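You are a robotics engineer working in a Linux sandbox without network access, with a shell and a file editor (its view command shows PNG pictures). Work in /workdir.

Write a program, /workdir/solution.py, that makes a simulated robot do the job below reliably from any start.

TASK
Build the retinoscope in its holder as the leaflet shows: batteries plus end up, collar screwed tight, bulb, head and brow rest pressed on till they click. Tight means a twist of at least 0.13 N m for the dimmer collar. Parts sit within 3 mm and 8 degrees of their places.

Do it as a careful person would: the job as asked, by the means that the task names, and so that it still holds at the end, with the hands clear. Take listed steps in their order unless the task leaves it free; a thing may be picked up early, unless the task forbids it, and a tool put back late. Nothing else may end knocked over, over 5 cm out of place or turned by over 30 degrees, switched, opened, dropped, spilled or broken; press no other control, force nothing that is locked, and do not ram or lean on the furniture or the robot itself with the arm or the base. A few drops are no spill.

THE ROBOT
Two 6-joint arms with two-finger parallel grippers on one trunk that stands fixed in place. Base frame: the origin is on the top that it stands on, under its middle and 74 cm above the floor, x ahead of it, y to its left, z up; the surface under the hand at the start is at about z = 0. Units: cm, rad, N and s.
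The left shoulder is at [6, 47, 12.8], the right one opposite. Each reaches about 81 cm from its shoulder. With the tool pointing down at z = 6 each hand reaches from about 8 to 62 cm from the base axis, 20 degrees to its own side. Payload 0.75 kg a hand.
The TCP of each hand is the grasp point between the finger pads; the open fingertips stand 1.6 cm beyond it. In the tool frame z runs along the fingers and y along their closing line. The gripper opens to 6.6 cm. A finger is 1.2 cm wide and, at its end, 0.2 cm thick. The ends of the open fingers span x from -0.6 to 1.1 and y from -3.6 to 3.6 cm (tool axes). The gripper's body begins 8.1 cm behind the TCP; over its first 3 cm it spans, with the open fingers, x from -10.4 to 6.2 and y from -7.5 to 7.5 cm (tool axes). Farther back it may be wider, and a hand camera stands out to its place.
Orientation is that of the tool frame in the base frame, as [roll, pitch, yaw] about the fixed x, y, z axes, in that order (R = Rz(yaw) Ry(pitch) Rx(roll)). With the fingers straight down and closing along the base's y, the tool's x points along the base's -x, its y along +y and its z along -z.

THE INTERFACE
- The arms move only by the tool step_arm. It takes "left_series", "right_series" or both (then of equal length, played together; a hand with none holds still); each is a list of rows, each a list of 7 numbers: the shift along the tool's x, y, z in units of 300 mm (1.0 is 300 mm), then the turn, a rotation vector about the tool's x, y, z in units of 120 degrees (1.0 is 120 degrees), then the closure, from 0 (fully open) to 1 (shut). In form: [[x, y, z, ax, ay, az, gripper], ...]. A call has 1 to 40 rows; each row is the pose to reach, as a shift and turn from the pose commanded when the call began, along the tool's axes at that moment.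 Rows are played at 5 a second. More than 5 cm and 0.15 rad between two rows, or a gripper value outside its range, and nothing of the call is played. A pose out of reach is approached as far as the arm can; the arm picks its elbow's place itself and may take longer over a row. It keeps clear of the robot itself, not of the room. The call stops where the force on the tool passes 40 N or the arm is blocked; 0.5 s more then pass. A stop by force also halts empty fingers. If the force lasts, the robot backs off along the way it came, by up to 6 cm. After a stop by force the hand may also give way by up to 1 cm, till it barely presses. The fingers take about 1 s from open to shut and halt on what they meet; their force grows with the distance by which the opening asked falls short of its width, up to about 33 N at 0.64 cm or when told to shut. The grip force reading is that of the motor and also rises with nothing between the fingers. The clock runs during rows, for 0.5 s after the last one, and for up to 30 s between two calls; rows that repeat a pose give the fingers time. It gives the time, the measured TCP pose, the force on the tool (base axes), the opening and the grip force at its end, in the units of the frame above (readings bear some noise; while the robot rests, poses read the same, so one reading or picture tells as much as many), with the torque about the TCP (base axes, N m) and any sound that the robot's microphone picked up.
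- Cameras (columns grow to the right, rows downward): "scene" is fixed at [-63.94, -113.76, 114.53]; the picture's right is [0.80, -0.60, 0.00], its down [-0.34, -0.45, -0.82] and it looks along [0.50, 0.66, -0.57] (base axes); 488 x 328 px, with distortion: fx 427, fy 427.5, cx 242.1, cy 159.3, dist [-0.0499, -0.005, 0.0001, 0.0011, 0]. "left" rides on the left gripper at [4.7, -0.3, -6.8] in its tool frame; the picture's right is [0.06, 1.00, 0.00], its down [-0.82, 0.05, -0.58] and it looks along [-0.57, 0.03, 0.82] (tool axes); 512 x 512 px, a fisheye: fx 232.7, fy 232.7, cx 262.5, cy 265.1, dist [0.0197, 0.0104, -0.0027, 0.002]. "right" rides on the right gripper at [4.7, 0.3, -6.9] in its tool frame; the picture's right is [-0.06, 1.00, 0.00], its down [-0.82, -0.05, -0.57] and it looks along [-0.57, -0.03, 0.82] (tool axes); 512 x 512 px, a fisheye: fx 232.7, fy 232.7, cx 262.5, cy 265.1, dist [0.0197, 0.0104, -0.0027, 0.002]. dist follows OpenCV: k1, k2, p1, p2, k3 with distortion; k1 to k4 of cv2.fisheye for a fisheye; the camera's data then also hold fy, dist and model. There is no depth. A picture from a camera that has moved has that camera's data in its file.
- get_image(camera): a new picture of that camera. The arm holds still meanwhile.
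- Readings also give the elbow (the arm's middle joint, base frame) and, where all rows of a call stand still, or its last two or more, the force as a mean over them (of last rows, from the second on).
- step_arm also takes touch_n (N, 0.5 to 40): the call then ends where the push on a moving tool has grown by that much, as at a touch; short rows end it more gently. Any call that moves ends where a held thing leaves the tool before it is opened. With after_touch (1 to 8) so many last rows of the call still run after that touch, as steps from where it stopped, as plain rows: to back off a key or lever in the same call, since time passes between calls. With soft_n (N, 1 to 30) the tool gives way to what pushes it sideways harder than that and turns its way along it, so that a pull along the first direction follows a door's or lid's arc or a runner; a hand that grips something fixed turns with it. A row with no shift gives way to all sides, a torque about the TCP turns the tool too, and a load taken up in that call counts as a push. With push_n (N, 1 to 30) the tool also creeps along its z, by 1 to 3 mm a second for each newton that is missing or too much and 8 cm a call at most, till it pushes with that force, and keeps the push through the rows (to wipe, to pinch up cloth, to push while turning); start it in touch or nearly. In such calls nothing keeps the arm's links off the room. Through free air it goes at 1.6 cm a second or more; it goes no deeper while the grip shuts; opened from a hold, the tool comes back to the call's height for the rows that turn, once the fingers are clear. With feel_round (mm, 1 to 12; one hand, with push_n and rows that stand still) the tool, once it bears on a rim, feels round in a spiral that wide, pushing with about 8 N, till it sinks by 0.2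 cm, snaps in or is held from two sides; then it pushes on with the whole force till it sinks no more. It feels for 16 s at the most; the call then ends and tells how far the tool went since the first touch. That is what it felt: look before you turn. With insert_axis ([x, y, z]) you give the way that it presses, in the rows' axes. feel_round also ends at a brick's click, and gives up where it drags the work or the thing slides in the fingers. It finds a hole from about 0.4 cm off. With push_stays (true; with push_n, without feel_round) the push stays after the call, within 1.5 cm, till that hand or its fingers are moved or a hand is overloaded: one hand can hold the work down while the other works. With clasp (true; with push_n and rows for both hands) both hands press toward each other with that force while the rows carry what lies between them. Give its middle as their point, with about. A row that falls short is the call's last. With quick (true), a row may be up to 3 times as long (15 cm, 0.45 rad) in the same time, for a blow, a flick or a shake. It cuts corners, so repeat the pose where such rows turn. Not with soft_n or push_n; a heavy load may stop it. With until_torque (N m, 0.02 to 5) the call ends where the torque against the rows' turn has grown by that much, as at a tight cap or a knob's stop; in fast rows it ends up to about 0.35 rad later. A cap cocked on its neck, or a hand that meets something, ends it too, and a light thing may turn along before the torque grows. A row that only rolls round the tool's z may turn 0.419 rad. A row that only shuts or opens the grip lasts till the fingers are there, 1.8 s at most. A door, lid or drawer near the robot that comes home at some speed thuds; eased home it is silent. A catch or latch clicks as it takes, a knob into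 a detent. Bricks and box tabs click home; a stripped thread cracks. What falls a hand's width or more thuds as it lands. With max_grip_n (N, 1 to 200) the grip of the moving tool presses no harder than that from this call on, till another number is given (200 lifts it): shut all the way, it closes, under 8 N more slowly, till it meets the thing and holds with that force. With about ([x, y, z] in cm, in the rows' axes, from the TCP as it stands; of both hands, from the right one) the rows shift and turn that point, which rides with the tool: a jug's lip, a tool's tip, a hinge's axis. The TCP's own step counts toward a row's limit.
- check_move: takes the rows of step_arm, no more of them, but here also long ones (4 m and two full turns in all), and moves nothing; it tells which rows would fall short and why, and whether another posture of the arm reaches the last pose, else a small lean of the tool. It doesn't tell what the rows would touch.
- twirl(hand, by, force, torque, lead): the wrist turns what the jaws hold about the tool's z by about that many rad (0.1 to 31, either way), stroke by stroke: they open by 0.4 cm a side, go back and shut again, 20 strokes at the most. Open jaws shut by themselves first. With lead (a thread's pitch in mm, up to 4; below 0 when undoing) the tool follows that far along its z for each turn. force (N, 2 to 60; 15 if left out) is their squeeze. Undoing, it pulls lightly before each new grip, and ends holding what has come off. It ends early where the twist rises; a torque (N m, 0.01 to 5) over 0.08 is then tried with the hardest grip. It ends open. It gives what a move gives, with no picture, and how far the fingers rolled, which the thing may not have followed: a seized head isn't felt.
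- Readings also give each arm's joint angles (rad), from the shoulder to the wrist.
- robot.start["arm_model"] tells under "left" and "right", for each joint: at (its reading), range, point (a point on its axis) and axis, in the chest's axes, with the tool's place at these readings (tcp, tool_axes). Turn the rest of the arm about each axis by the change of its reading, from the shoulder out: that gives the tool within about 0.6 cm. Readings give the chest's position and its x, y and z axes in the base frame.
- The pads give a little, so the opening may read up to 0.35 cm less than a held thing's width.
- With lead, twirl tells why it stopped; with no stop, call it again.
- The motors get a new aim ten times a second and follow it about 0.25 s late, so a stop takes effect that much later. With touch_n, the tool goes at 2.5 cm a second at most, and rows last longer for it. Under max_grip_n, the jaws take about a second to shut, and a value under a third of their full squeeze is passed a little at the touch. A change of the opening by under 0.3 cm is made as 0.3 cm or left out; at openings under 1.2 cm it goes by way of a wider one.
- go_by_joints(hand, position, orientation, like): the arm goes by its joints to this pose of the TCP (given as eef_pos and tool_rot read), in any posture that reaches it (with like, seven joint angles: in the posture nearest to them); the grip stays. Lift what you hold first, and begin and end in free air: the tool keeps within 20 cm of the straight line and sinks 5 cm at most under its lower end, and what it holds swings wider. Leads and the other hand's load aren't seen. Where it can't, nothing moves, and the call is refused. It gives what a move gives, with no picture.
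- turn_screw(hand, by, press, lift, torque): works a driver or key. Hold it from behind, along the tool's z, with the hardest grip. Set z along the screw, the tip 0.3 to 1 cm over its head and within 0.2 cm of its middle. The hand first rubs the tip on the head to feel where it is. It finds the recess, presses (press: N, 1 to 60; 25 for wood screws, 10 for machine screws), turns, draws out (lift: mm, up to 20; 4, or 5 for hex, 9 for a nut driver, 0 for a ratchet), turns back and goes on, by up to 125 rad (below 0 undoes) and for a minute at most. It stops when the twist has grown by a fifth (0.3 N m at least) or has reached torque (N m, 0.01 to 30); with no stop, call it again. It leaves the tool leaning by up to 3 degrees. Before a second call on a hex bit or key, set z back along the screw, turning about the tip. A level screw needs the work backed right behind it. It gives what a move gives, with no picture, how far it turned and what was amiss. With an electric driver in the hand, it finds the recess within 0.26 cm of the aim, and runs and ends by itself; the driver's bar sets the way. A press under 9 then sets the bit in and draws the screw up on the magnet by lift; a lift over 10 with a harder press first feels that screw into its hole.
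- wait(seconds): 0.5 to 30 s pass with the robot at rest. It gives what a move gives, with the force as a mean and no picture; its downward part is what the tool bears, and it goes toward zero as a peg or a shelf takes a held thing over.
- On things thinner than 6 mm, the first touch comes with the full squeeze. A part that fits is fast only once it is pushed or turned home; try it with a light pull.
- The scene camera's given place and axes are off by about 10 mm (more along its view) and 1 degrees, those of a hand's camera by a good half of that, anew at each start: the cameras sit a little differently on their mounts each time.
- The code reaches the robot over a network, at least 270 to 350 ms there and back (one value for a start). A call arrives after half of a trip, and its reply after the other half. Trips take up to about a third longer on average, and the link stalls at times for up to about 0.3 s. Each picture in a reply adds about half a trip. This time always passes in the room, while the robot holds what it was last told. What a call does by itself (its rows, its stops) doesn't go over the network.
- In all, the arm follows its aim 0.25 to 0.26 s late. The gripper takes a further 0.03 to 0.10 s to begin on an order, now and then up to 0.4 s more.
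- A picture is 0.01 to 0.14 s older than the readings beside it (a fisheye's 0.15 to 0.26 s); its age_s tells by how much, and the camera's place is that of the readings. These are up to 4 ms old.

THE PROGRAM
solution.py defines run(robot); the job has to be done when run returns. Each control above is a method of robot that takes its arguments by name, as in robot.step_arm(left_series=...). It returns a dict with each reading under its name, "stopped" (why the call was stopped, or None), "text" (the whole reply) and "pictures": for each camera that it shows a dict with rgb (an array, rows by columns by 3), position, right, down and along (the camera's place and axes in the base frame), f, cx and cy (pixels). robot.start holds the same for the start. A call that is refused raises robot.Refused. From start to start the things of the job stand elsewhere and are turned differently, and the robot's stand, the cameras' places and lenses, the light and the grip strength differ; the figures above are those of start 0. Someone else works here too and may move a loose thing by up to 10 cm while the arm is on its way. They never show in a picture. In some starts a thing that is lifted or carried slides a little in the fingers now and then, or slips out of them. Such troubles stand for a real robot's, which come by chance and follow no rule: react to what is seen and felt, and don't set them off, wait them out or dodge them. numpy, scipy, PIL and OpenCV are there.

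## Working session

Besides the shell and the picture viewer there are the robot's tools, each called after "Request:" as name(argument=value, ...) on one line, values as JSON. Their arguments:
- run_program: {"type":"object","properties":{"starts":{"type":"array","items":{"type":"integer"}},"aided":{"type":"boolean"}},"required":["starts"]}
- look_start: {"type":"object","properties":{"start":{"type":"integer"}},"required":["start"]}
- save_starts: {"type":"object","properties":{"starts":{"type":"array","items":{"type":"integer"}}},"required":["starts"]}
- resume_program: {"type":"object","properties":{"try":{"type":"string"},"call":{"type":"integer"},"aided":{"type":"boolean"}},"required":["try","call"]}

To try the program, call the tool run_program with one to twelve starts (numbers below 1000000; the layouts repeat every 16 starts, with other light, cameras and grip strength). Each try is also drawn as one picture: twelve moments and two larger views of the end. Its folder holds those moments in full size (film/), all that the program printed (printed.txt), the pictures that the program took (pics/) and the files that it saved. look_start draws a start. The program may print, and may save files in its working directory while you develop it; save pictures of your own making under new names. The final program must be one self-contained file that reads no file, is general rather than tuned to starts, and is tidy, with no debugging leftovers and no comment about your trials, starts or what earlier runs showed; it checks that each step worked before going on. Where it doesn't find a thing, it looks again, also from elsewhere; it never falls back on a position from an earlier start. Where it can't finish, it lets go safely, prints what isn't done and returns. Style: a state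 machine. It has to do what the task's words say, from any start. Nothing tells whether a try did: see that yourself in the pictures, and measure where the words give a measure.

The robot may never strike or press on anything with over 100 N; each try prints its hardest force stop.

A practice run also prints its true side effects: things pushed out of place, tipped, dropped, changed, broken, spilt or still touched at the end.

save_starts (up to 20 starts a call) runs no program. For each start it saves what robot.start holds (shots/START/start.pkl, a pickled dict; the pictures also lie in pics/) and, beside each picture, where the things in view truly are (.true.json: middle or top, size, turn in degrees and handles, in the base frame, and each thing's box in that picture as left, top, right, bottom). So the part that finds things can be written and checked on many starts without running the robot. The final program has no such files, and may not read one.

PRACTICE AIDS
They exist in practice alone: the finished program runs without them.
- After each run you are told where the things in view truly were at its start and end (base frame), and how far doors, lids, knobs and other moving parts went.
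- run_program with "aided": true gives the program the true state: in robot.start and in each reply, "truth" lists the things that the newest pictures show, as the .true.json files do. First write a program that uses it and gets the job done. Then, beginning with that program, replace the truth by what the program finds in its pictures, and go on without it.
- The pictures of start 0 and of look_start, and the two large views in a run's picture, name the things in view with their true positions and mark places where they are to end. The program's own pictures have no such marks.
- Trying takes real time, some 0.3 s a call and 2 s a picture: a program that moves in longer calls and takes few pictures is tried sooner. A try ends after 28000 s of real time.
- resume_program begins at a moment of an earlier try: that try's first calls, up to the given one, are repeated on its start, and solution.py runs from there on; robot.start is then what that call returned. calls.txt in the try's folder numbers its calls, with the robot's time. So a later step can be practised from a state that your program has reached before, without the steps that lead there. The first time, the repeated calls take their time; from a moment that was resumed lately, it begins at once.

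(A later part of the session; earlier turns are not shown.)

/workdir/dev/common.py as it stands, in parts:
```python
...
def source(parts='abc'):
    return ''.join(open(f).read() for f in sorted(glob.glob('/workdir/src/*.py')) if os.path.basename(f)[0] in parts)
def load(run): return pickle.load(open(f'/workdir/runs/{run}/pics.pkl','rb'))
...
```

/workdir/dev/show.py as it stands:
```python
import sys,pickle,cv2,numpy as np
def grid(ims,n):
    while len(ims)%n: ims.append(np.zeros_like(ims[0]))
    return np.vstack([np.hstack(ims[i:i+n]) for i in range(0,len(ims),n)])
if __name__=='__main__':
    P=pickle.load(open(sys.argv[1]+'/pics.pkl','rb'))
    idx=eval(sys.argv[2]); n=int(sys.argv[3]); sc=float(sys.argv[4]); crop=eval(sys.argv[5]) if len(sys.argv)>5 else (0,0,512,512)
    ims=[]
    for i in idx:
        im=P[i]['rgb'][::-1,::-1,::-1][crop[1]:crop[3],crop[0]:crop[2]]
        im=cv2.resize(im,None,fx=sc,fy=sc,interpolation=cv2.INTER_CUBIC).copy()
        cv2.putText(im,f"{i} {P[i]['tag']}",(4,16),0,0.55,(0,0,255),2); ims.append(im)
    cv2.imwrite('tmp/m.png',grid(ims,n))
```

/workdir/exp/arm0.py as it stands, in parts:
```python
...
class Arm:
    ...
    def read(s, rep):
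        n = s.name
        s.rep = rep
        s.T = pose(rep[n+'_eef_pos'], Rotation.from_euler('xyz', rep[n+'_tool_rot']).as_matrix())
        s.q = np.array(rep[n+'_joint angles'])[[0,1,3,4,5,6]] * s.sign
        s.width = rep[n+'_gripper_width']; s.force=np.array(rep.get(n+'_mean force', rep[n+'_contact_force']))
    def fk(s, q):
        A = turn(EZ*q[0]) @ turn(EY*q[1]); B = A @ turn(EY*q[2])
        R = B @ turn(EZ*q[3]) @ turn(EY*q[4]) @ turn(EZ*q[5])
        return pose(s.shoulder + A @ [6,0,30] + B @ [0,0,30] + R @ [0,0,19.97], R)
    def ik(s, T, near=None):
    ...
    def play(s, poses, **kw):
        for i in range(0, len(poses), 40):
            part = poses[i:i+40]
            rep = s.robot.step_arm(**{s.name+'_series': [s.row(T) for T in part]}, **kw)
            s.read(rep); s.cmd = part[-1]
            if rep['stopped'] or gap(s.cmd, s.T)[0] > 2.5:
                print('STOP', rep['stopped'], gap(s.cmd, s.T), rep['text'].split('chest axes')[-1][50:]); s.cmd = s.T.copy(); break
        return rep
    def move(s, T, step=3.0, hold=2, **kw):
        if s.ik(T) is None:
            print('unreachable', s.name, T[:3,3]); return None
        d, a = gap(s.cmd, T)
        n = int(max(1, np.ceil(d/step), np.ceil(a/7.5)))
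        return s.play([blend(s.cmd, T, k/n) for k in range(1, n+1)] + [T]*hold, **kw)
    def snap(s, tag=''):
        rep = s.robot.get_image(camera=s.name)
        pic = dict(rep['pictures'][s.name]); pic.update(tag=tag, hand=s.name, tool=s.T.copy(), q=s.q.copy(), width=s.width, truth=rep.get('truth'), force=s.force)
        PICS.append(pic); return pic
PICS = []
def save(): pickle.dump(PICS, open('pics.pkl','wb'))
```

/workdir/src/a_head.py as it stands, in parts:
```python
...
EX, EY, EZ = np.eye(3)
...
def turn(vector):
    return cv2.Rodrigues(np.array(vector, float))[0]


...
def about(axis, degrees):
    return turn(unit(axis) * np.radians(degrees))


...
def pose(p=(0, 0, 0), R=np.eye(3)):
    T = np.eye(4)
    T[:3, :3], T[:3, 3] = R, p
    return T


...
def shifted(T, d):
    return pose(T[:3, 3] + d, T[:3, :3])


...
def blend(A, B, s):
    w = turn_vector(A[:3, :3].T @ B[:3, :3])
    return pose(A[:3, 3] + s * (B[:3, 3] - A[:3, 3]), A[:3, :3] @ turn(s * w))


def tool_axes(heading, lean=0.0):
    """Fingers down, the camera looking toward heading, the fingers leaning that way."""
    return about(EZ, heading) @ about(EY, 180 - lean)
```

```bash
cd /workdir; cat > exp/e5.py <<'E'
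def run(robot):
    L, R = Arm(robot,'left'), Arm(robot,'right')
    rng = np.random.default_rng(0); log = []
    for a, poses in ((L,[pose([20,8,22], tool_axes(-70,0)), pose([20,0,16], tool_axes(-90,35))]),(R,[pose([15,-20,12], tool_axes(70,0)), pose([20,6,20], tool_axes(75,30))])):
        for T0 in poses:
            a.move(T0); q0 = a.ik(T0)
            for i in range(22):
                q = q0 + rng.uniform(-1,1,6)*[.03,.035,.035,.05,.05,.05]
                T = a.fk(q)
                if a.move(T, hold=3) is None: continue
                log.append(dict(hand=a.name, cmd=q, q=a.ik(a.T), qr=a.q, T=a.T, F=a.force, M=np.array(a.rep[a.name+'_ft_torque']), sh=a.shoulder))
        if a is L: L.move(pose([28,30,25], tool_axes(-40,0)))
    print(a.rep['text'].split('truth')[0][:1500])
    pickle.dump(log, open('log.pkl','wb'))
E
cat src/a_head.py exp/arm0.py exp/e5.py > solution.py
```

```text
(no output)
```

Request:
run_program(starts=[3,4,5,6])

```text
start 3: the program ran to its end; ended at 165 s after 93 calls; force stops 0; side effects: none; picture: runs/007_start3/film.png
truly, at the start (base frame, cm): handle holder middle [15.2, 1.3, 1.7], turned -160.0 degrees; retinoscope handle middle [18.5, -13.0, 6.2], turned -90.0 degrees; battery middle [5.6, -19.3, 3.3], turned 145.0 degrees; battery middle [12.6, -25.1, 3.3], turned -50.0 degrees; focusing sleeve middle [12.5, -19.1, 2.3], turned 90.0 degrees; dimmer collar middle [18.5, -19.0, 2.3], turned -90.0 degrees; retinoscope bulb middle [10.6, -15.7, 1.4], turned -134.0 degrees; retinoscope head middle [18.6, -25.0, 4.2], turned -90.0 degrees; brow rest middle [6.6, -24.6, 1.8], turned -90.0 degrees; retinoscope leaflet middle [54.1, -5.3, 13.3], turned -86.0 degrees; retinoscope board middle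 [12.5, -19.1, 1.4], turned -90.0 degrees
truly, at the end (base frame, cm): handle holder middle [15.2, 1.3, 1.7], turned -160.0 degrees; retinoscope handle middle [18.5, -13.0, 6.2], turned -90.0 degrees; battery middle [5.6, -19.3, 3.3], turned 145.0 degrees; battery middle [12.6, -25.1, 3.3], turned -50.0 degrees; focusing sleeve middle [12.5, -19.1, 2.3], turned 90.0 degrees; dimmer collar middle [18.5, -19.0, 2.3], turned -90.0 degrees; retinoscope bulb middle [10.6, -15.7, 1.4], turned -134.0 degrees; retinoscope head middle [18.6, -25.0, 4.2], turned -90.0 degrees; brow rest middle [6.6, -24.6, 1.8], turned -90.0 degrees; orange t-shirt middle [30.2, 43.7, 2.8], its own corners (two of the hem, then the upper outer ends) [[23.9, 45.5, 0.2], [26.7, 36.8, 0.2], [29.8, 34.1, 0.1], [25.8, 51.9, 0.1]], the middle of its top edge [40.1, 41.6, 0.2], 20% lying open; retinoscope board middle [12.5, -19.1, 1.4], turned -90.0 degrees; retinoscope leaflet middle [54.1, -5.3, 13.3], turned -86.0 degrees
clock: 164.6
left_eef_pos: [27.87, 30.16, 24.93]
left_tool_rot: [-3.131, 0.007, 2.442]
left_contact_force: [0.4, -0.5, 0.2]
left_mean force: [0.37, -0.47, -0.08]
left_ft_torque: [0.01, 0.0, -0.01]
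left_gripper_width: 6.59
left_grip_force: 0.0
left_joint angles: [0.649, -0.276, 0.0, 1.792, 0.01, 1.62, -0.051]
left_elbow: [3.99, 48.48, 43.29]
right_eef_pos: [20.6, 5.56, 19.87]
right_tool_rot: [3.134, 0.506, -1.843]
right_contact_force: [-0.7, 2.7, -5.9]
right_mean force: [-0.11, 1.66, -5.88]
right_ft_torque: [0.21, -0.15, -0.01]
right_gripper_width: 6.59
right_grip_force: 0.0
right_joint angles: [1.299, 0.314, 0.0, 1.326, 0.007, 0.993, -0.005]
right_elbow: [9.99, -32.61, 39.5]
right joints allow a turn about the tool's z of: [2.967, -2.967]
chest position: [0.02, -0.0, 12.79]
chest axes: [[1.0, 0.0, 0.0], [0.0, 1.0, 0.0], [0.0, 0.0, 1.0]]

start 4: the program ran to its end; ended at 171 s after 93 calls; force stops 0; side effects: none; picture: runs/007_start4/film.png
truly, at the start (base frame, cm): handle holder middle [17.7, 6.6, 1.7], turned -44.0 degrees; retinoscope handle middle [20.2, -8.7, 6.2], turned -90.0 degrees; battery middle [0.5, -22.2, 1.3], turned -89.0 degrees; battery middle [14.8, -23.6, 3.3], turned 79.0 degrees; focusing sleeve middle [14.2, -8.7, 2.3], turned -90.0 degrees; dimmer collar middle [20.2, -14.7, 2.3], turned -90.0 degrees; retinoscope bulb middle [8.2, -8.7, 2.5], turned -90.0 degrees; retinoscope head middle [13.5, -15.9, 4.3], turned -180.0 degrees; brow rest middle [5.3, -15.0, 1.5], turned -114.0 degrees; orange t-shirt middle [30.2, 48.7, 2.8], its own corners (two of the hem, then the upper outer ends) [[23.9, 50.5, 0.2], [26.8, 41.8, 0.2], [29.8, 39.1, 0.1], [25.8, 56.9, 0.1]], the middle of its top edge [40.2, 46.6, 0.2], 20% lying open; retinoscope board middle [14.2, -14.7, 1.4], turned -90.0 degrees
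truly, at the end (base frame, cm): handle holder middle [17.7, 6.6, 1.7], turned -44.0 degrees; retinoscope handle middle [20.2, -8.7, 6.2], turned -90.0 degrees; battery middle [0.5, -22.2, 1.3], turned -89.0 degrees; dimmer collar middle [20.2, -14.7, 2.3], turned -90.0 degrees; retinoscope bulb middle [8.2, -8.7, 2.5], turned -90.0 degrees; orange t-shirt middle [30.2, 48.7, 2.8], its own corners (two of the hem, then the upper outer ends) [[23.9, 50.5, 0.2], [26.8, 41.8, 0.2], [29.8, 39.1, 0.1], [25.8, 56.9, 0.1]], the middle of its top edge [40.2, 46.6, 0.2], 20% lying open; retinoscope board middle [14.2, -14.7, 1.4], turned -90.0 degrees; retinoscope leaflet middle [50.0, 4.9, 13.3], turned -69.0 degrees
clock: 170.5
left_eef_pos: [27.99, 30.02, 24.9]
left_tool_rot: [3.131, -0.002, 2.443]
left_contact_force: [0.9, 0.2, 1.1]
left_mean force: [0.42, -0.07, -0.27]
left_ft_torque: [-0.03, 0.01, -0.02]
left_gripper_width: 6.6
left_grip_force: 0.0
left_joint angles: [0.665, -0.267, 0.0, 1.785, -0.01, 1.625, -0.033]
left_elbow: [4.3, 48.31, 43.3]
right_eef_pos: [20.55, 5.55, 20.09]
right_tool_rot: [3.133, 0.515, -1.843]
right_contact_force: [0.4, 2.6, -5.7]
right_mean force: [0.67, 2.2, -5.62]
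right_ft_torque: [0.22, -0.18, -0.03]
right_gripper_width: 6.6
right_grip_force: 0.0
right_joint angles: [1.297, 0.309, 0.0, 1.333, 0.01, 0.988, -0.009]
right_elbow: [9.99, -32.81, 39.59]
right joints allow a turn about the tool's z of: [2.967, -2.967]
chest position: [0.02, -0.0, 12.8]
chest axes: [[1.0, 0.0, 0.0], [0.0, 1.0, 0.0], [0.0, 0.0, 1.0]]

start 5: the program ran to its end; ended at 165 s after 93 calls; force stops 0; side effects: none; picture: runs/007_start5/film.png
truly, at the start (base frame, cm): handle holder middle [19.0, 6.8, 1.7], turned 119.0 degrees; retinoscope handle middle [20.2, -8.7, 6.2], turned -90.0 degrees; battery middle [14.2, -14.7, 3.3], turned -90.0 degrees; battery middle [7.5, -13.9, 3.3], turned 73.0 degrees; focusing sleeve middle [14.2, -8.7, 2.3], turned -90.0 degrees; dimmer collar middle [20.2, -14.7, 2.3], turned -90.0 degrees; retinoscope bulb middle [9.4, -9.8, 1.4], turned 105.0 degrees; retinoscope head middle [3.8, -21.9, 1.8], turned -48.0 degrees; brow rest middle [14.5, -21.3, 1.7], turned 13.0 degrees; retinoscope leaflet middle [52.2, -3.5, 13.3], turned -108.0 degrees; retinoscope board middle [14.2, -14.7, 1.4], turned -90.0 degrees
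truly, at the end (base frame, cm): handle holder middle [19.0, 6.8, 1.7], turned 119.0 degrees; retinoscope handle middle [20.2, -8.7, 6.2], turned -90.0 degrees; battery middle [14.2, -14.7, 3.3], turned -90.0 degrees; battery middle [7.5, -13.9, 3.3], turned 73.0 degrees; focusing sleeve middle [14.2, -8.7, 2.3], turned -90.0 degrees; dimmer collar middle [20.2, -14.7, 2.3], turned -90.0 degrees; retinoscope bulb middle [9.4, -9.8, 1.4], turned 105.0 degrees; retinoscope head middle [3.8, -21.9, 1.8], turned -48.0 degrees; brow rest middle [14.5, -21.3, 1.7], turned 13.0 degrees; orange t-shirt middle [30.2, 48.7, 2.8], its own corners (two of the hem, then the upper outer ends) [[23.9, 50.5, 0.2], [26.8, 41.8, 0.2], [29.8, 39.1, 0.1], [25.8, 56.9, 0.1]], the middle of its top edge [40.2, 46.6, 0.2], 20% lying open; retinoscope board middle [14.2, -14.7, 1.4], turned -90.0 degrees; retinoscope leaflet middle [52.2, -3.5, 13.3], turned -108.0 degrees
clock: 164.5
left_eef_pos: [28.07, 30.3, 24.87]
left_tool_rot: [-3.129, 0.005, 2.443]
left_contact_force: [0.1, 0.1, 0.1]
left_mean force: [0.26, -0.23, 0.07]
left_ft_torque: [-0.02, -0.01, -0.01]
left_gripper_width: 6.61
left_grip_force: 0.1
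left_joint angles: [0.639, -0.274, 0.0, 1.792, 0.012, 1.62, -0.058]
left_elbow: [4.11, 48.4, 43.31]
right_eef_pos: [20.57, 5.59, 20.05]
right_tool_rot: [3.133, 0.513, -1.845]
right_contact_force: [-0.4, 1.4, -5.6]
right_mean force: [-0.18, 1.94, -5.68]
right_ft_torque: [0.22, -0.16, -0.02]
right_gripper_width: 6.61
right_grip_force: 0.0
right_joint angles: [1.297, 0.311, 0.0, 1.33, 0.01, 0.99, -0.005]
right_elbow: [10.0, -32.7, 39.6]
right joints allow a turn about the tool's z of: [2.967, -2.967]
chest position: [-0.0, 0.0, 12.8]
chest axes: [[1.0, 0.0, 0.0], [0.0, 1.0, 0.0], [0.0, 0.0, 1.0]]

start 6: the program ran to its end; ended at 163 s after 93 calls; force stops 0; side effects: none; picture: runs/007_start6/film.png
truly, at the start (base frame, cm): handle holder middle [21.4, 11.2, 1.7], turned -103.0 degrees; retinoscope handle middle [30.1, -6.8, 1.6], turned 84.0 degrees; battery middle [11.3, -14.2, 3.3], turned -177.0 degrees; battery middle [14.2, -20.7, 3.3], turned -50.0 degrees; focusing sleeve middle [14.2, -8.7, 2.3], turned -90.0 degrees; dimmer collar middle [20.2, -14.7, 2.3], turned -90.0 degrees; retinoscope bulb middle [5.3, -11.9, 1.4], turned 48.0 degrees; retinoscope head middle [20.2, -20.7, 4.2], turned -90.0 degrees; brow rest middle [8.2, -20.2, 1.8], turned -90.0 degrees; retinoscope leaflet middle [52.3, 6.7, 13.3], turned -105.0 degrees; retinoscope board middle [14.2, -14.7, 1.4], turned -90.0 degrees
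truly, at the end (base frame, cm): handle holder middle [21.4, 11.2, 1.7], turned -103.0 degrees; retinoscope handle middle [30.1, -6.8, 1.6], turned 84.0 degrees; battery middle [11.3, -14.2, 3.3], turned -177.0 degrees; battery middle [14.2, -20.7, 3.3], turned -50.0 degrees; focusing sleeve middle [14.2, -8.7, 2.3], turned -90.0 degrees; dimmer collar middle [20.2, -14.7, 2.3], turned -90.0 degrees; retinoscope bulb middle [5.3, -11.9, 1.4], turned 48.0 degrees; retinoscope head middle [20.2, -20.7, 4.2], turned -90.0 degrees; brow rest middle [8.2, -20.2, 1.8], turned -90.0 degrees; orange t-shirt middle [30.2, 48.7, 2.8], its own corners (two of the hem, then the upper outer ends) [[23.9, 50.5, 0.2], [26.8, 41.8, 0.2], [29.8, 39.1, 0.1], [25.8, 56.9, 0.1]], the middle of its top edge [40.2, 46.6, 0.2], 20% lying open; retinoscope board middle [14.2, -14.7, 1.4], turned -90.0 degrees; retinoscope leaflet middle [52.3, 6.7, 13.3], turned -105.0 degrees
clock: 163.0
left_eef_pos: [27.83, 30.28, 25.03]
left_tool_rot: [-3.131, 0.009, 2.442]
left_contact_force: [-0.6, -0.5, -0.1]
left_mean force: [0.72, -0.28, 0.34]
left_ft_torque: [0.01, 0.02, -0.03]
left_gripper_width: 6.6
left_grip_force: 0.0
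left_joint angles: [0.646, -0.281, 0.0, 1.794, 0.01, 1.621, -0.056]
left_elbow: [3.91, 48.61, 43.29]
right_eef_pos: [20.6, 5.55, 20.27]
right_tool_rot: [3.138, 0.515, -1.841]
right_contact_force: [0.8, 6.5, -2.5]
right_mean force: [0.99, 5.17, -3.41]
right_ft_torque: [-0.16, -0.01, -0.02]
right_gripper_width: 6.6
right_grip_force: 0.1
right_joint angles: [1.299, 0.309, 0.0, 1.326, 0.005, 0.993, -0.005]
right_elbow: [9.99, -32.8, 39.59]
right joints allow a turn about the tool's z of: [2.967, -2.967]
chest position: [-0.01, -0.0, 12.8]
chest axes: [[1.0, 0.0, 0.0], [0.0, 1.0, 0.0], [0.0, 0.0, 1.0]]
```

```bash
cd /workdir; cat > dev/t6.py <<'E'
from common import *
exec(source('a'))
def jac(sh,q):
    A=turn(EZ*q[0]); A1=A@turn(EY*q[1]); B=A1@turn(EY*q[2]); C=B@turn(EZ*q[3]); D=C@turn(EY*q[4])
    e=sh+A1@[6,0,30]; w=e+B@[0,0,30]; p=w+D@[0,0,19.97]
    ax=[EZ,A[:,1],A[:,1],B[:,2],C[:,1],D[:,2]]; pt=[sh,sh,e,w,w,w]
    return np.array([np.r_[np.cross(a,p-o),a] for a,o in zip(ax,pt)]).T
np.set_printoptions(linewidth=200,suppress=True)
for s in (3,4,5,6):
    L=pickle.load(open(f'runs/007_start{s}/log.pkl','rb'))
    for k in range(4):
        l=L[k*22:(k+1)*22]
        lag=np.array([x['cmd']-x['q'] for x in l])*1000
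        tau=np.array([jac(x['sh'],x['q']).T@np.r_[x['F']/100,x['M']] for x in l])
        mv=np.diff([x['q'] for x in l],axis=0)*1000
        out=''
        for j in range(6):
            a=np.polyfit(tau[:,j],lag[:,j],1); r=np.std(lag[:,j]-np.polyval(a,tau[:,j]))
            up,dn=lag[1:,j][mv[:,j]>8],lag[1:,j][mv[:,j]<-8]
            out+=' | %6.1f %5.1f ±%.1f b%4.1f'%(a[0],a[1],r,(up.mean()-dn.mean())/2)
        print(s,l[0]['hand'][0],out)
E
python3 dev/t6.py
cat > exp/e6.py <<'E'
def run(robot):
    L, R = Arm(robot,'left'), Arm(robot,'right')
    T=pose([20,6,20], tool_axes(75,30)); R.move(T)
    for d in ([0,3,-2],[0,0,0]):
        R.move(shifted(T,d))
        for w in (0.5,0.5,1,2,4,8,16):
            r=robot.wait(seconds=w); R.read(r); print(r['clock'],(R.T[:3,3]-T[:3,3]-d).round(2),R.force)
E
cat src/a_head.py exp/arm0.py exp/e6.py > solution.py
```

```text
3 l  |  -16.3   1.5 ±2.8 b 2.9 |   -4.2   4.2 ±9.1 b11.8 |   -2.7  -7.5 ±5.2 b 8.0 |  -17.7  -3.9 ±2.6 b 3.3 |   -1.2   3.0 ±4.2 b 4.0 |  -29.8   0.9 ±3.5 b 1.9
3 l  |   -0.1   0.4 ±2.8 b 1.9 |   -4.3   4.6 ±7.0 b 9.8 |   -2.4  -6.1 ±4.4 b 7.0 |    3.9  -1.4 ±3.8 b 2.4 |   -1.1  -0.2 ±3.6 b 1.9 |    1.1  -2.9 ±5.2 b 2.8
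3 r  |  -11.9   0.3 ±2.5 b 1.7 |   -4.0  -2.1 ±7.1 b 8.1 |   -3.2  -2.8 ±3.8 b 7.1 |  -23.0  10.9 ±3.1 b 2.9 |    0.1  -2.4 ±4.6 b 3.1 |    6.6  -5.7 ±4.4 b 2.8
3 r  |   -9.1  -1.3 ±1.1 b 0.8 |   -4.7 -11.7 ±9.4 b14.4 |   -2.8  -1.2 ±5.1 b 8.6 |  -34.8  12.2 ±3.4 b 3.4 |    0.7  -4.0 ±6.1 b 3.2 |   17.9  -4.5 ±5.3 b 3.8
4 l  |  -21.3   5.8 ±2.0 b 2.3 |   -4.4 -12.1 ±8.5 b11.6 |   -2.4  -1.9 ±3.8 b 6.0 |  -12.0 -15.6 ±2.8 b 2.7 |   -0.5  -1.9 ±4.5 b 4.2 |  -62.8   5.8 ±2.8 b 2.5
4 l  |   -2.6   1.5 ±2.1 b 1.7 |   -4.9  -9.6 ±7.8 b12.1 |   -2.8  -2.9 ±2.6 b 6.8 |   -3.0 -22.7 ±3.9 b 1.8 |   -0.8  -2.2 ±3.5 b 3.5 |   -4.3  10.6 ±4.1 b 2.3
4 r  |   -9.8  -1.3 ±2.0 b 1.1 |   -3.7  -2.3 ±6.6 b 8.3 |   -2.8  -1.3 ±2.8 b 7.0 |  -21.4  10.6 ±2.7 b 2.6 |   -0.9  -0.2 ±3.6 b 2.3 |  -33.1  -4.7 ±3.3 b 1.6
4 r  |   -3.8  -1.5 ±1.9 b 1.3 |   -4.4  -9.2 ±9.0 b13.5 |   -2.0  -0.3 ±3.8 b 6.8 |  -18.8  10.3 ±3.3 b 1.7 |   -0.6  -3.6 ±4.4 b 1.6 |   -4.7  -2.5 ±3.4 b 1.2
5 l  |  -18.6   0.3 ±2.7 b 1.1 |   -6.2   4.7 ±8.3 b11.2 |   -1.7  -9.1 ±5.7 b 4.7 |  -16.1  -2.9 ±2.1 b 1.7 |   -1.3   3.6 ±4.5 b 3.7 |   -4.2  -0.4 ±3.7 b 1.9
5 l  |   -2.3   2.2 ±2.8 b 1.0 |   -6.2   2.8 ±7.2 b12.4 |   -2.9  -6.0 ±4.1 b 6.7 |   -0.4  -3.0 ±4.5 b 3.1 |   -0.3   2.5 ±4.4 b 3.1 |   -8.1   0.1 ±5.4 b 2.1
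5 r  |  -13.3  -1.3 ±3.3 b 1.6 |   -5.0  -3.8 ±6.5 b 7.7 |   -2.8  -2.8 ±4.7 b 6.5 |  -21.3  13.1 ±2.5 b 3.2 |   -0.5  -0.1 ±4.2 b 3.3 |  -10.3  -6.9 ±4.7 b 3.5
5 r  |   -5.8  -3.8 ±2.3 b 0.4 |   -4.3 -10.3 ±10.1 b12.1 |   -1.4  -6.9 ±6.0 b 4.2 |  -22.1  14.4 ±2.9 b 1.7 |   -0.2  -0.8 ±4.2 b 2.6 |  -13.5  -5.7 ±4.9 b 3.3
6 l  |  -15.4   1.0 ±2.5 b 2.0 |   -5.2   8.4 ±9.6 b12.6 |   -2.7 -11.2 ±5.1 b 6.1 |  -21.8  -3.9 ±2.2 b 2.8 |   -0.6   5.5 ±3.8 b 3.4 |  -58.1  -0.8 ±3.3 b 3.1
6 l  |   -3.6  -0.8 ±3.1 b 1.9 |   -5.5  10.7 ±7.2 b11.2 |   -2.2 -12.6 ±4.6 b 5.5 |   -3.1   0.0 ±4.9 b 1.3 |   -2.1   3.7 ±4.6 b 2.8 |  -13.8  -5.6 ±6.7 b 2.2
6 r  |  -15.1  -2.8 ±3.1 b 2.4 |   -4.5  -3.7 ±6.2 b 7.0 |   -2.7  -0.0 ±3.6 b 6.3 |  -21.6  12.4 ±3.5 b 3.2 |   -1.1  -1.4 ±3.5 b 2.4 |  -10.2  -8.5 ±4.8 b 2.9
6 r  |   -5.4  -1.2 ±3.3 b 0.5 |   -4.8 -11.5 ±8.5 b12.4 |   -1.7   0.9 ±4.5 b 3.9 |   -8.7  13.9 ±4.1 b 1.5 |   -0.1  -5.3 ±3.8 b 1.9 |   13.0  -3.7 ±4.7 b 0.7
```

Request:
run_program(starts=[3], aided=true)

```text
start 3: the program ran to its end; ended at 81 s after 17 calls; force stops 0; side effects: none; picture: runs/008_start3/film.png
truly, at the start (base frame, cm): handle holder middle [15.2, 1.3, 1.7], turned -160.0 degrees; retinoscope handle middle [18.5, -13.0, 6.2], turned -90.0 degrees; battery middle [5.6, -19.3, 3.3], turned 145.0 degrees; battery middle [12.6, -25.1, 3.3], turned -50.0 degrees; focusing sleeve middle [12.5, -19.1, 2.3], turned 90.0 degrees; dimmer collar middle [18.5, -19.0, 2.3], turned -90.0 degrees; retinoscope bulb middle [10.6, -15.7, 1.4], turned -134.0 degrees; retinoscope head middle [18.6, -25.0, 4.2], turned -90.0 degrees; brow rest middle [6.6, -24.6, 1.8], turned -90.0 degrees; retinoscope leaflet middle [54.1, -5.3,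 13.3], turned -86.0 degrees; retinoscope board middle [12.5, -19.1, 1.4], turned -90.0 degrees
truly, at the end (base frame, cm): handle holder middle [15.2, 1.3, 1.7], turned -160.0 degrees; retinoscope handle middle [18.5, -13.0, 6.2], turned -90.0 degrees; battery middle [5.6, -19.3, 3.3], turned 145.0 degrees; battery middle [12.6, -25.1, 3.3], turned -50.0 degrees; focusing sleeve middle [12.5, -19.1, 2.3], turned 90.0 degrees; dimmer collar middle [18.5, -19.0, 2.3], turned -90.0 degrees; retinoscope bulb middle [10.6, -15.7, 1.4], turned -134.0 degrees; retinoscope head middle [18.6, -25.0, 4.2], turned -90.0 degrees; brow rest middle [6.6, -24.6, 1.8], turned -90.0 degrees; retinoscope board middle [12.5, -19.1, 1.4], turned -90.0 degrees; retinoscope leaflet middle [54.1, -5.3, 13.3], turned -86.0 degrees
STOP None (np.float64(17.020293769497634), np.float64(29.454902997784792)) 0]]
STOP None (np.float64(20.309569173175486), np.float64(29.454902997784792)) 0]]
5.3 [  4.18 -19.14   5.3 ] [ -3.45 -10.22  -3.48]
6.6 [  4.21 -19.13   5.32] [-3.01 -9.64 -3.09]
8.4 [  4.22 -19.11   5.34] [-2.59 -9.14 -2.87]
11.3 [  4.24 -19.08   5.36] [-2.53 -8.16 -2.17]
16.1 [  4.27 -19.06   5.36] [-1.89 -7.11 -1.6 ]
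25.0 [  4.31 -19.02   5.39] [-1.3  -5.8  -0.88]
41.8 [  4.36 -18.96   5.38] [-0.58 -4.39 -0.11]
STOP None (np.float64(16.886550861558437), np.float64(29.445797052968235)) 0]]
44.3 [  4.36 -15.96   3.38] [-0.1  -3.88  0.25]
45.6 [  4.37 -15.96   3.38] [-0.49 -3.8   0.29]
47.5 [  4.37 -15.95   3.38] [-0.31 -3.7   0.29]
50.3 [  4.37 -15.95   3.38] [-0.44 -3.67  0.23]
55.1 [  4.38 -15.95   3.38] [-0.14 -3.64  0.27]
64.0 [  4.39 -15.94   3.38] [-0.05 -3.46  0.28]
80.9 [  4.4  -15.94   3.38] [ 0.02 -3.28  0.27]
```

```bash
cd /workdir; cat >> dev/t6.py <<'E'
L=pickle.load(open(f'runs/007_start5/log.pkl','rb'))
l=L[66:88]
for a,x in zip(l,l[1:]):
    print(((x['q']-a['q'])*1000).round(0),((x['cmd']-x['q'])*1000).round(0),(jac(x['sh'],x['q']).T@np.r_[x['F']/100,x['M']]).round(2),x['F'],x['M'])
E
python3 dev/t6.py | tail -21
```

```text
[-32.   1. -17.  50.  13.   1.] [ -7. -32.  -5.  21.  -4. -11.] [ 0.21  3.06  1.83 -0.07  0.29 -0.04] [ 0.03  1.72 -5.27] [-0.05 -0.11 -0.03]
[ -0.   9.  40. -19.  65. -29.] [-2. -0. -1. 13.  2. -7.] [-0.19 -1.61 -1.44  0.07 -0.55  0.06] [0.58 0.85 2.87] [ 0.16  0.08 -0.01]
[ 50.  17.  -0.  16. -28. -23.] [ -3.  -0. -13.  14.  -5.  -6.] [ 0.02  0.83  3.52 -0.    2.5   0.02] [ -2.51 -11.08  -1.94] [-0.28  0.08 -0.01]
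[-26. -19.  -3. -70. -11.  19.] [ -5. -24. -10.  13.   1.  -8.] [ 0.11  0.48 -2.88  0.06 -2.22  0.01] [ 3.28 12.64  0.81] [-0.14  0.13  0.03]
[  2.  15. -42.  47. -12.  -1.] [  2.  -1. -15.  11.  -3.   1.] [-0.01  0.83  3.46 -0.12  2.46 -0.07] [ -2.75 -11.04  -2.43] [-0.27 -0.05  0.02]
[  6.  -0.  34. -15.   1. -18.] [ -3. -13.  -5.  15.   1. -13.] [-0.12 -0.67 -2.38  0.01 -1.47  0.03] [2.1  7.42 2.14] [-0.07  0.08  0.  ]
[-25.   0.   8. -30.  39.  32.] [ -6.  -6. -16.  13.  13.  -6.] [ 0.04 -0.65 -2.25  0.07 -1.64  0.03] [1.86 6.51 1.22] [0.33 0.02 0.03]
[ 19.   0.  -9.  19. -57. -44.] [ -7.   4. -22.  21.  -2. -14.] [-0.14  0.77  3.11 -0.07  2.17 -0.02] [-2.34 -9.78 -2.03] [-0.22 -0.01 -0.02]
[ 5.  4.  2.  0. 28. 24.] [ -1.   0. -11.  10.   1.   3.] [-0.19  0.48  2.57  0.05  1.57  0.04] [-1.98 -9.07 -2.25] [0.3  0.01 0.  ]
[ 19.  -9. -30.  41.  30. -39.] [ -6. -23. -17.  20.   3. -10.] [-0.06  2.62  1.19 -0.11 -0.25 -0.03] [ 0.64  2.42 -5.02] [ 0.24 -0.14 -0.01]
[-48.   2.  27. -20. -62.  -1.] [-3. -7. -0. 13. -5. -2.] [-0.15 -1.6  -2.3   0.03 -1.06  0.01] [1.61 4.46 3.62] [-0.09  0.12  0.04]
[ 17.   8. -31. -53.  27.  10.] [-2. -3. -9. 12.  3. -5.] [-0.18  1.07  3.73  0.04  2.22 -0.01] [ -2.95 -12.09  -3.94] [ 0.33 -0.05  0.05]
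[-27.   2.  29.  31. -19.   2.] [-1. -8.  3. 14. -3.  1.] [ 0.08 -1.66 -1.94 -0.12 -0.65 -0.08] [0.88 3.31 3.92] [-0.34 -0.02  0.02]
[19. -1. -6. -1. 29. 39.] [ -2. -21. -11.  11.   2.   2.] [ 0.16  2.43  2.47  0.02  0.79 -0.04] [-1.11 -3.07 -5.25] [ 0.24 -0.11  0.03]
[ 13.  -7.   1.  17. -20. -24.] [ -3. -27.  -5.  17.  -7. -11.] [-0.04  1.65 -0.56 -0.14 -0.86 -0.08] [ 1.96  7.04 -1.8 ] [-0.27 -0.05  0.03]
[  2.   0.  -2. -16.  17.  60.] [ -6. -12.  -4.  13.  -2.  -3.] [-0.13  1.48  2.79  0.07  1.37  0.04] [-1.63 -7.12 -3.99] [0.3 0.  0. ]
[ -7.   8. -35.  46.  38. -68.] [-6. -4. -6. 16. -2. -7.] [ 0.36  1.02  3.76 -0.01  2.31 -0.05] [ -3.79 -12.17  -3.85] [ 0.27 -0.17  0.  ]
[-25.   0.  -0.   5.  -3.  68.] [ -6. -29.   1.  21.  -4.  -5.] [ 0.01  0.36 -2.7  -0.1  -2.14 -0.08] [ 3.33 11.73  0.92] [-0.14 -0.08  0.03]
[ 35.  -0.  41. -25. -63.   1.] [ -5. -27.   6.  14.  -6.  -8.] [ 0.05 -0.22 -3.44  0.12 -2.29  0.03] [ 3.27 13.16  2.22] [-0.26  0.19  0.03]
[ -9.  -2. -10. -46.  -0. -34.] [ -6.  -7.  -8.  12.  -1. -10.] [-0.13  0.61  1.97  0.13  1.41  0.11] [-1.46 -5.71 -1.24] [-0.22  0.18 -0.07]
[-18. -28.  -9.  56.  34. -27.] [ -6. -31.  -3.  14.  -3.  -8.] [ 0.36  2.98  1.65  0.01 -0.01 -0.03] [-0.18  1.94 -5.68] [ 0.22 -0.16 -0.02]
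```

```bash
cd /workdir; cat > dev/t6.py <<'E'
from common import *
exec(source('a'))
def jac(sh,q):
    A=turn(EZ*q[0]); A1=A@turn(EY*q[1]); B=A1@turn(EY*q[2]); C=B@turn(EZ*q[3]); D=C@turn(EY*q[4])
    e=sh+A1@[6,0,30]; w=e+B@[0,0,30]; p=w
    ax=[EZ,A[:,1],A[:,1],B[:,2],C[:,1],D[:,2]]; pt=[sh,sh,e,w,w,w]
    return np.array([np.r_[np.cross(a,p-o),a] for a,o in zip(ax,pt)]).T
np.set_printoptions(linewidth=200,suppress=True)
for s in (3,4,5,6):
    L=pickle.load(open(f'runs/007_start{s}/log.pkl','rb'))
    for k in range(4):
        l=L[k*22:(k+1)*22]
        lag=np.array([x['cmd']-x['q'] for x in l])*1000
        tau=np.array([jac(x['sh'],x['q']).T@np.r_[x['F']/100,x['M']] for x in l])
        mv=np.diff([x['q'] for x in l],axis=0)*1000
        out=''
        for j in range(6):
            a=np.polyfit(tau[:,j],lag[:,j],1); r=np.std(lag[:,j]-np.polyval(a,tau[:,j]))
            up,dn=tau[1:,j][mv[:,j]>8],tau[1:,j][mv[:,j]<-8]
            out+=' | %6.1f ±%.1f %5.2f %5.2f ±%.2f'%(a[0],r,up.mean(),dn.mean(),up.std())
        print(s,l[0]['hand'][0],out)
E
python3 dev/t6.py
```

```text
3 l  |  -18.3 ±2.7 -0.11  0.02 ±0.07 |   -6.0 ±2.6 -1.22  2.57 ±0.12 |   -6.1 ±3.5 -1.09  1.48 ±0.07 |  -26.6 ±2.0 -0.10  0.11 ±0.01 |  -11.7 ±3.5 -0.28  0.28 ±0.03 |  -29.8 ±3.5 -0.01  0.02 ±0.02
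3 l  |   -8.7 ±2.4 -0.10  0.06 ±0.14 |   -5.6 ±2.5 -1.27  2.53 ±0.12 |   -5.2 ±3.7 -1.13  1.46 ±0.13 |  -18.8 ±3.3 -0.10  0.05 ±0.02 |   -4.8 ±3.7 -0.27  0.21 ±0.03 |    1.1 ±5.2 -0.03  0.01 ±0.08
3 r  |  -13.0 ±2.4 -0.13  0.09 ±0.08 |   -6.6 ±2.6 -0.82  1.61 ±0.08 |   -6.0 ±2.9 -1.11  1.40 ±0.08 |  -32.2 ±2.4 -0.08  0.09 ±0.03 |  -13.6 ±3.4 -0.26  0.19 ±0.03 |    6.6 ±4.4 -0.02  0.01 ±0.04
3 r  |  -11.7 ±1.1 -0.09  0.05 ±0.08 |   -7.0 ±3.0 -1.37  2.70 ±0.08 |   -6.0 ±5.2 -1.06  1.30 ±0.09 |  -32.5 ±3.5 -0.05  0.09 ±0.05 |  -18.2 ±4.8 -0.20  0.11 ±0.15 |   17.9 ±5.3  0.02  0.01 ±0.05
4 l  |  -21.8 ±1.8 -0.06  0.11 ±0.07 |   -6.5 ±2.8 -1.24  2.25 ±0.03 |   -5.1 ±3.1 -1.07  1.38 ±0.15 |  -21.0 ±2.3 -0.11  0.12 ±0.02 |  -14.7 ±3.6 -0.24  0.14 ±0.02 |  -62.8 ±2.8 -0.01  0.03 ±0.02
4 l  |   -8.0 ±2.0 -0.10  0.07 ±0.12 |   -7.0 ±1.6 -1.21  2.40 ±0.09 |   -5.3 ±3.2 -1.15  1.45 ±0.10 |  -14.3 ±3.7 -0.07  0.08 ±0.04 |   -7.7 ±3.3 -0.20  0.10 ±0.07 |   -4.3 ±4.1 -0.01  0.01 ±0.07
4 r  |  -10.3 ±2.0 -0.07  0.06 ±0.06 |   -5.9 ±1.7 -0.94  1.83 ±0.06 |   -5.2 ±1.8 -1.16  1.47 ±0.12 |  -30.0 ±2.4 -0.05  0.07 ±0.04 |  -10.1 ±3.0 -0.15  0.24 ±0.16 |  -33.1 ±3.3 -0.02  0.02 ±0.04
4 r  |   -5.2 ±1.8 -0.03  0.03 ±0.12 |   -6.4 ±2.2 -1.51  3.06 ±0.08 |   -5.0 ±3.1 -1.09  1.53 ±0.10 |  -21.2 ±3.2 -0.05  0.05 ±0.06 |   -9.0 ±4.1 -0.14  0.15 ±0.15 |   -4.7 ±3.4  0.02 -0.00 ±0.04
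5 l  |  -18.1 ±2.8 -0.09  0.05 ±0.12 |   -6.1 ±2.9 -1.23  2.56 ±0.19 |   -5.2 ±4.5 -0.80  1.10 ±0.07 |  -23.5 ±1.9 -0.06  0.08 ±0.04 |   -9.8 ±4.2 -0.29  0.31 ±0.04 |   -4.2 ±3.7 -0.02  0.02 ±0.02
5 l  |  -11.8 ±2.4 -0.08  0.13 ±0.10 |   -6.3 ±2.9 -1.25  2.55 ±0.09 |   -6.1 ±3.8 -0.92  1.17 ±0.08 |  -18.9 ±4.2 -0.05  0.06 ±0.03 |   -9.2 ±3.6 -0.29  0.29 ±0.05 |   -8.1 ±5.4 -0.02  0.02 ±0.04
5 r  |  -16.7 ±3.2 -0.09  0.09 ±0.05 |   -6.0 ±4.0 -0.81  1.61 ±0.13 |   -5.5 ±3.8 -1.04  1.34 ±0.05 |  -29.3 ±1.8 -0.11  0.11 ±0.01 |   -9.9 ±3.3 -0.25  0.23 ±0.09 |  -10.3 ±4.7 -0.03  0.02 ±0.06
5 r  |   -7.5 ±2.3 -0.00  0.05 ±0.07 |   -6.4 ±3.3 -1.41  2.73 ±0.13 |   -3.7 ±6.0 -0.95  1.21 ±0.10 |  -19.5 ±2.9 -0.09  0.09 ±0.04 |   -9.0 ±3.5 -0.24  0.24 ±0.10 |  -13.5 ±4.9 -0.00  0.00 ±0.04
6 l  |  -16.0 ±2.4 -0.09  0.10 ±0.05 |   -6.6 ±2.5 -1.23  2.44 ±0.09 |   -6.0 ±4.6 -0.90  1.25 ±0.18 |  -29.4 ±2.0 -0.08  0.08 ±0.02 |  -12.6 ±3.1 -0.21  0.16 ±0.05 |  -58.1 ±3.3 -0.01  0.01 ±0.02
6 l  |  -10.9 ±2.7 -0.12  0.13 ±0.11 |   -6.1 ±3.2 -1.24  2.57 ±0.11 |   -4.8 ±4.3 -0.95  1.29 ±0.19 |   -3.3 ±4.9 -0.08  0.11 ±0.03 |  -14.8 ±4.4 -0.20  0.19 ±0.07 |  -13.8 ±6.7  0.00  0.04 ±0.06
6 r  |  -15.3 ±3.1 -0.11  0.11 ±0.08 |   -6.1 ±2.1 -0.84  1.62 ±0.05 |   -5.4 ±2.5 -0.94  1.21 ±0.06 |  -31.3 ±2.8 -0.10  0.10 ±0.02 |  -10.6 ±2.9 -0.20  0.22 ±0.06 |  -10.2 ±4.8 -0.02 -0.01 ±0.04
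6 r  |   -7.9 ±3.2 -0.00  0.06 ±0.12 |   -6.0 ±2.4 -1.42  2.85 ±0.08 |   -4.4 ±4.2 -0.93  1.20 ±0.09 |  -16.4 ±3.9 -0.08  0.08 ±0.04 |  -11.5 ±3.1 -0.16  0.14 ±0.12 |   13.0 ±4.7  0.02 -0.01 ±0.04
```

```bash
cd /workdir
sed -i "s/rep\['text'\].split('chest axes')\[-1\]\[50:\]/rep['text'].split('truth')[0][:300], '...', rep['text'].split('truth')[0][-200:]/" exp/arm0.py
cat > exp/e7.py <<'E'
def run(robot):
    L, R = Arm(robot,'left'), Arm(robot,'right')
    rng = np.random.default_rng(1)
    for a in (L,R):
        pic = dict(robot.start['pictures'][a.name]); pic.update(tag='start', hand=a.name, tool=a.T.copy(), q=a.q.copy(), width=a.width, truth=robot.start.get('truth'), force=a.force); PICS.append(pic)
        a.grip=0.5; a.move(a.cmd,hold=5); a.snap('half'); a.grip=0; a.move(a.cmd,hold=5)
    for a,side in ((L,-1),(R,1)):
        n=0
        while n<22:
            target = np.array([18,5,0]) if a is L or n%2 else np.array([14,-14,0])
            h = side*80+rng.uniform(-90,90); lean=rng.uniform(0,50)
            Rm = tool_axes(h, lean) if rng.random()<0.6 else about([-side,0,0],-lean*0.8)@tool_axes(h,0)
            look = Rm@[-0.45,0,0.89]
            if look[2]>-0.45: continue
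            eye = target+np.r_[rng.uniform(-4,4,2),0] + look/look[2]*rng.uniform(19,30)
            T = pose(eye-Rm@[4.7,0,-6.8],Rm); q=a.ik(T)
            if q is None or T[2,3]<14 or T[0,3]<11 or T[0,3]>32 or (T[:3,3]-20*T[:3,2])[0]<9 or abs(q[4])<0.35 or abs(q-a.q).max()>1.7: continue
            if any(a.ik(blend(a.cmd,T,s)) is None for s in (.25,.5,.75)): continue
            a.move(T); a.snap('v'); n+=1
        if a is L: L.move(pose([28,30,25], tool_axes(-40,0)))
    save()
E
cat src/a_head.py exp/arm0.py exp/e7.py > solution.py
```

```text
(no output)
```

Request:
run_program(starts=[3,10,14,15], aided=true)

```text
start 3: the program ran to its end; ended at 153 s after 95 calls; force stops 0; side effects: none; picture: runs/009_start3/film.png
truly, at the start (base frame, cm): handle holder middle [15.2, 1.3, 1.7], turned -160.0 degrees; retinoscope handle middle [18.5, -13.0, 6.2], turned -90.0 degrees; battery middle [5.6, -19.3, 3.3], turned 145.0 degrees; battery middle [12.6, -25.1, 3.3], turned -50.0 degrees; focusing sleeve middle [12.5, -19.1, 2.3], turned 90.0 degrees; dimmer collar middle [18.5, -19.0, 2.3], turned -90.0 degrees; retinoscope bulb middle [10.6, -15.7, 1.4], turned -134.0 degrees; retinoscope head middle [18.6, -25.0, 4.2], turned -90.0 degrees; brow rest middle [6.6, -24.6, 1.8], turned -90.0 degrees; retinoscope leaflet middle [54.1, -5.3, 13.3], turned -86.0 degrees; retinoscope board middle [12.5, -19.1, 1.4], turned -90.0 degrees
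truly, at the end (base frame, cm): handle holder middle [15.2, 1.3, 1.7], turned -160.0 degrees; retinoscope handle middle [18.5, -13.0, 6.2], turned -90.0 degrees; battery middle [5.6, -19.3, 3.3], turned 145.0 degrees; battery middle [12.6, -25.1, 3.3], turned -50.0 degrees; focusing sleeve middle [12.5, -19.1, 2.3], turned 90.0 degrees; dimmer collar middle [18.5, -19.0, 2.3], turned -90.0 degrees; retinoscope bulb middle [10.6, -15.7, 1.4], turned -134.0 degrees; retinoscope head middle [18.6, -25.0, 4.2], turned -90.0 degrees; brow rest middle [6.6, -24.6, 1.8], turned -90.0 degrees; retinoscope board middle [12.5, -19.1, 1.4], turned -90.0 degrees; orange t-shirt middle [30.2, 43.7, 2.8], its own corners (two of the hem, then the upper outer ends) [[23.9, 45.5, 0.2], [26.7, 36.8, 0.2], [29.8, 34.1, 0.1], [25.8, 51.9, 0.1]], the middle of its top edge [40.1, 41.6, 0.2], 20% lying open; retinoscope leaflet middle [54.1, -5.3, 13.3], turned -86.0 degrees

start 10: the program ran to its end; ended at 149 s after 95 calls; force stops 0; side effects: none; picture: runs/009_start10/film.png
truly, at the start (base frame, cm): handle holder middle [20.8, 4.0, 1.7], turned -95.0 degrees; retinoscope handle middle [19.6, -8.6, 6.2], turned -90.0 degrees; battery middle [5.6, -12.2, 3.3], turned 159.0 degrees; battery middle [13.6, -20.6, 3.3], turned -50.0 degrees; focusing sleeve middle [13.6, -8.6, 2.3], turned -90.0 degrees; dimmer collar middle [19.6, -14.6, 2.3], turned -90.0 degrees; retinoscope head middle [19.6, -20.6, 4.2], turned -90.0 degrees; brow rest middle [5.4, -23.2, 1.5], turned -163.0 degrees; orange t-shirt middle [30.2, 48.7, 2.8], its own corners (two of the hem, then the upper outer ends) [[23.9, 50.5, 0.2], [26.8, 41.8, 0.2], [29.8, 39.1, 0.1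], [25.8, 56.9, 0.1]], the middle of its top edge [40.2, 46.6, 0.2], 20% lying open; retinoscope leaflet middle [50.5, 6.2, 13.3], turned -108.0 degrees
truly, at the end (base frame, cm): handle holder middle [20.8, 4.0, 1.7], turned -95.0 degrees; retinoscope handle middle [19.6, -8.6, 6.2], turned -90.0 degrees; battery middle [5.6, -12.2, 3.3], turned 159.0 degrees; battery middle [13.6, -20.6, 3.3], turned -50.0 degrees; focusing sleeve middle [13.6, -8.6, 2.3], turned -90.0 degrees; dimmer collar middle [19.6, -14.6, 2.3], turned -90.0 degrees; retinoscope bulb middle [9.7, -9.6, 1.4], turned 23.0 degrees; retinoscope head middle [19.6, -20.6, 4.2], turned -90.0 degrees; brow rest middle [5.4, -23.2, 1.5], turned -163.0 degrees; retinoscope board middle [13.6, -14.6, 1.4], turned -90.0 degrees; retinoscope leaflet middle [50.5, 6.2, 13.3], turned -108.0 degrees; orange t-shirt middle [30.2, 48.7, 2.8], its own corners (two of the hem, then the upper outer ends) [[23.9, 50.5, 0.2], [26.8, 41.8, 0.2], [29.8, 39.1, 0.1], [25.8, 56.9, 0.1]], the middle of its top edge [40.2, 46.6, 0.2], 20% lying open

start 14: the program ran to its end; ended at 159 s after 95 calls; force stops 0; side effects: none; picture: runs/009_start14/film.png
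truly, at the start (base frame, cm): handle holder middle [21.9, 7.7, 1.7], turned 95.0 degrees; retinoscope handle middle [19.9, -7.8, 6.2], turned -88.0 degrees; battery middle [14.1, -14.0, 3.3], turned -88.0 degrees; battery middle [9.3, -10.8, 3.3], turned 138.0 degrees; focusing sleeve middle [13.9, -8.0, 2.3], turned -88.0 degrees; dimmer collar middle [21.5, -13.3, 2.3], turned -92.0 degrees; retinoscope bulb middle [-0.4, -15.2, 0.6], turned 165.0 degrees; retinoscope head middle [20.3, -19.8, 4.2], turned -88.0 degrees; brow rest middle [8.3, -19.7, 1.8], turned -88.0 degrees; orange t-shirt middle [30.2, 48.7, 2.8], its own corners (two of the hem, then the upper outer ends) [[23.9, 50.5, 0.2], [26.7, 41.8, 0.2], [29.8, 39.1, 0.1], [25.8, 56.9, 0.1]], the middle of its top edge [40.1, 46.6, 0.2], 20% lying open
truly, at the end (base frame, cm): handle holder middle [21.9, 7.7, 1.7], turned 95.0 degrees; retinoscope handle middle [19.9, -7.8, 6.2], turned -88.0 degrees; battery middle [14.1, -14.0, 3.3], turned -88.0 degrees; battery middle [9.3, -10.8, 3.3], turned 138.0 degrees; focusing sleeve middle [13.9, -8.0, 2.3], turned -88.0 degrees; dimmer collar middle [21.5, -13.3, 2.3], turned -92.0 degrees; retinoscope bulb middle [-0.4, -15.2, 0.6], turned 165.0 degrees; retinoscope head middle [20.3, -19.8, 4.2], turned -88.0 degrees; brow rest middle [8.3, -19.7, 1.8], turned -88.0 degrees; retinoscope board middle [14.1, -14.0, 1.4], turned -88.0 degrees; retinoscope leaflet middle [54.2, 2.7, 13.3], turned -87.0 degrees; orange t-shirt middle [30.2, 48.7, 2.8], its own corners (two of the hem, then the upper outer ends) [[23.9, 50.5, 0.2], [26.7, 41.8, 0.2], [29.8, 39.1, 0.1], [25.8, 56.9, 0.1]], the middle of its top edge [40.1, 46.6, 0.2], 20% lying open

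start 15: the program ran to its end; ended at 152 s after 95 calls; force stops 0; side effects: none; picture: runs/009_start15/film.png
truly, at the start (base frame, cm): handle holder middle [18.7, 10.5, 1.7], turned 132.0 degrees; retinoscope handle middle [20.5, -8.5, 6.2], turned -93.0 degrees; battery middle [14.2, -14.2, 3.3], turned -93.0 degrees; battery middle [5.3, -12.9, 3.3], turned -146.0 degrees; focusing sleeve middle [20.5, -22.8, 2.3], turned 98.0 degrees; dimmer collar middle [20.1, -16.6, 2.3], turned -93.0 degrees; retinoscope bulb middle [16.2, -23.9, 1.4], turned -13.0 degrees; retinoscope head middle [10.9, -19.9, 2.0], turned 164.0 degrees; brow rest middle [4.9, -21.5, 1.5], turned 16.0 degrees; orange t-shirt middle [30.2, 48.7, 2.8], its own corners (two of the hem, then the upper outer ends) [[23.9, 50.5, 0.2], [26.7, 41.8, 0.2], [29.8, 39.1, 0.1], [25.8, 56.9, 0.1]], the middle of its top edge [40.1, 46.6, 0.2], 20% lying open
truly, at the end (base frame, cm): handle holder middle [18.7, 10.5, 1.7], turned 132.0 degrees; retinoscope handle middle [20.5, -8.5, 6.2], turned -93.0 degrees; battery middle [14.2, -14.2, 3.3], turned -93.0 degrees; battery middle [5.3, -12.9, 3.3], turned -146.0 degrees; focusing sleeve middle [20.5, -22.8, 2.3], turned 98.0 degrees; dimmer collar middle [20.1, -16.6, 2.3], turned -93.0 degrees; retinoscope bulb middle [16.2, -23.9, 1.4], turned -13.0 degrees; retinoscope head middle [10.9, -19.9, 2.0], turned 164.0 degrees; brow rest middle [4.9, -21.5, 1.5], turned 16.0 degrees; retinoscope board middle [14.2, -14.2, 1.4], turned -93.0 degrees; orange t-shirt middle [30.2, 48.7, 2.8], its own corners (two of the hem, then the upper outer ends) [[23.9, 50.5, 0.2], [26.7, 41.8, 0.2], [29.8, 39.1, 0.1], [25.8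, 56.9, 0.1]], the middle of its top edge [40.1, 46.6, 0.2], 20% lying open; retinoscope leaflet middle [60.1, -9.0, 13.3], turned -88.0 degrees
```

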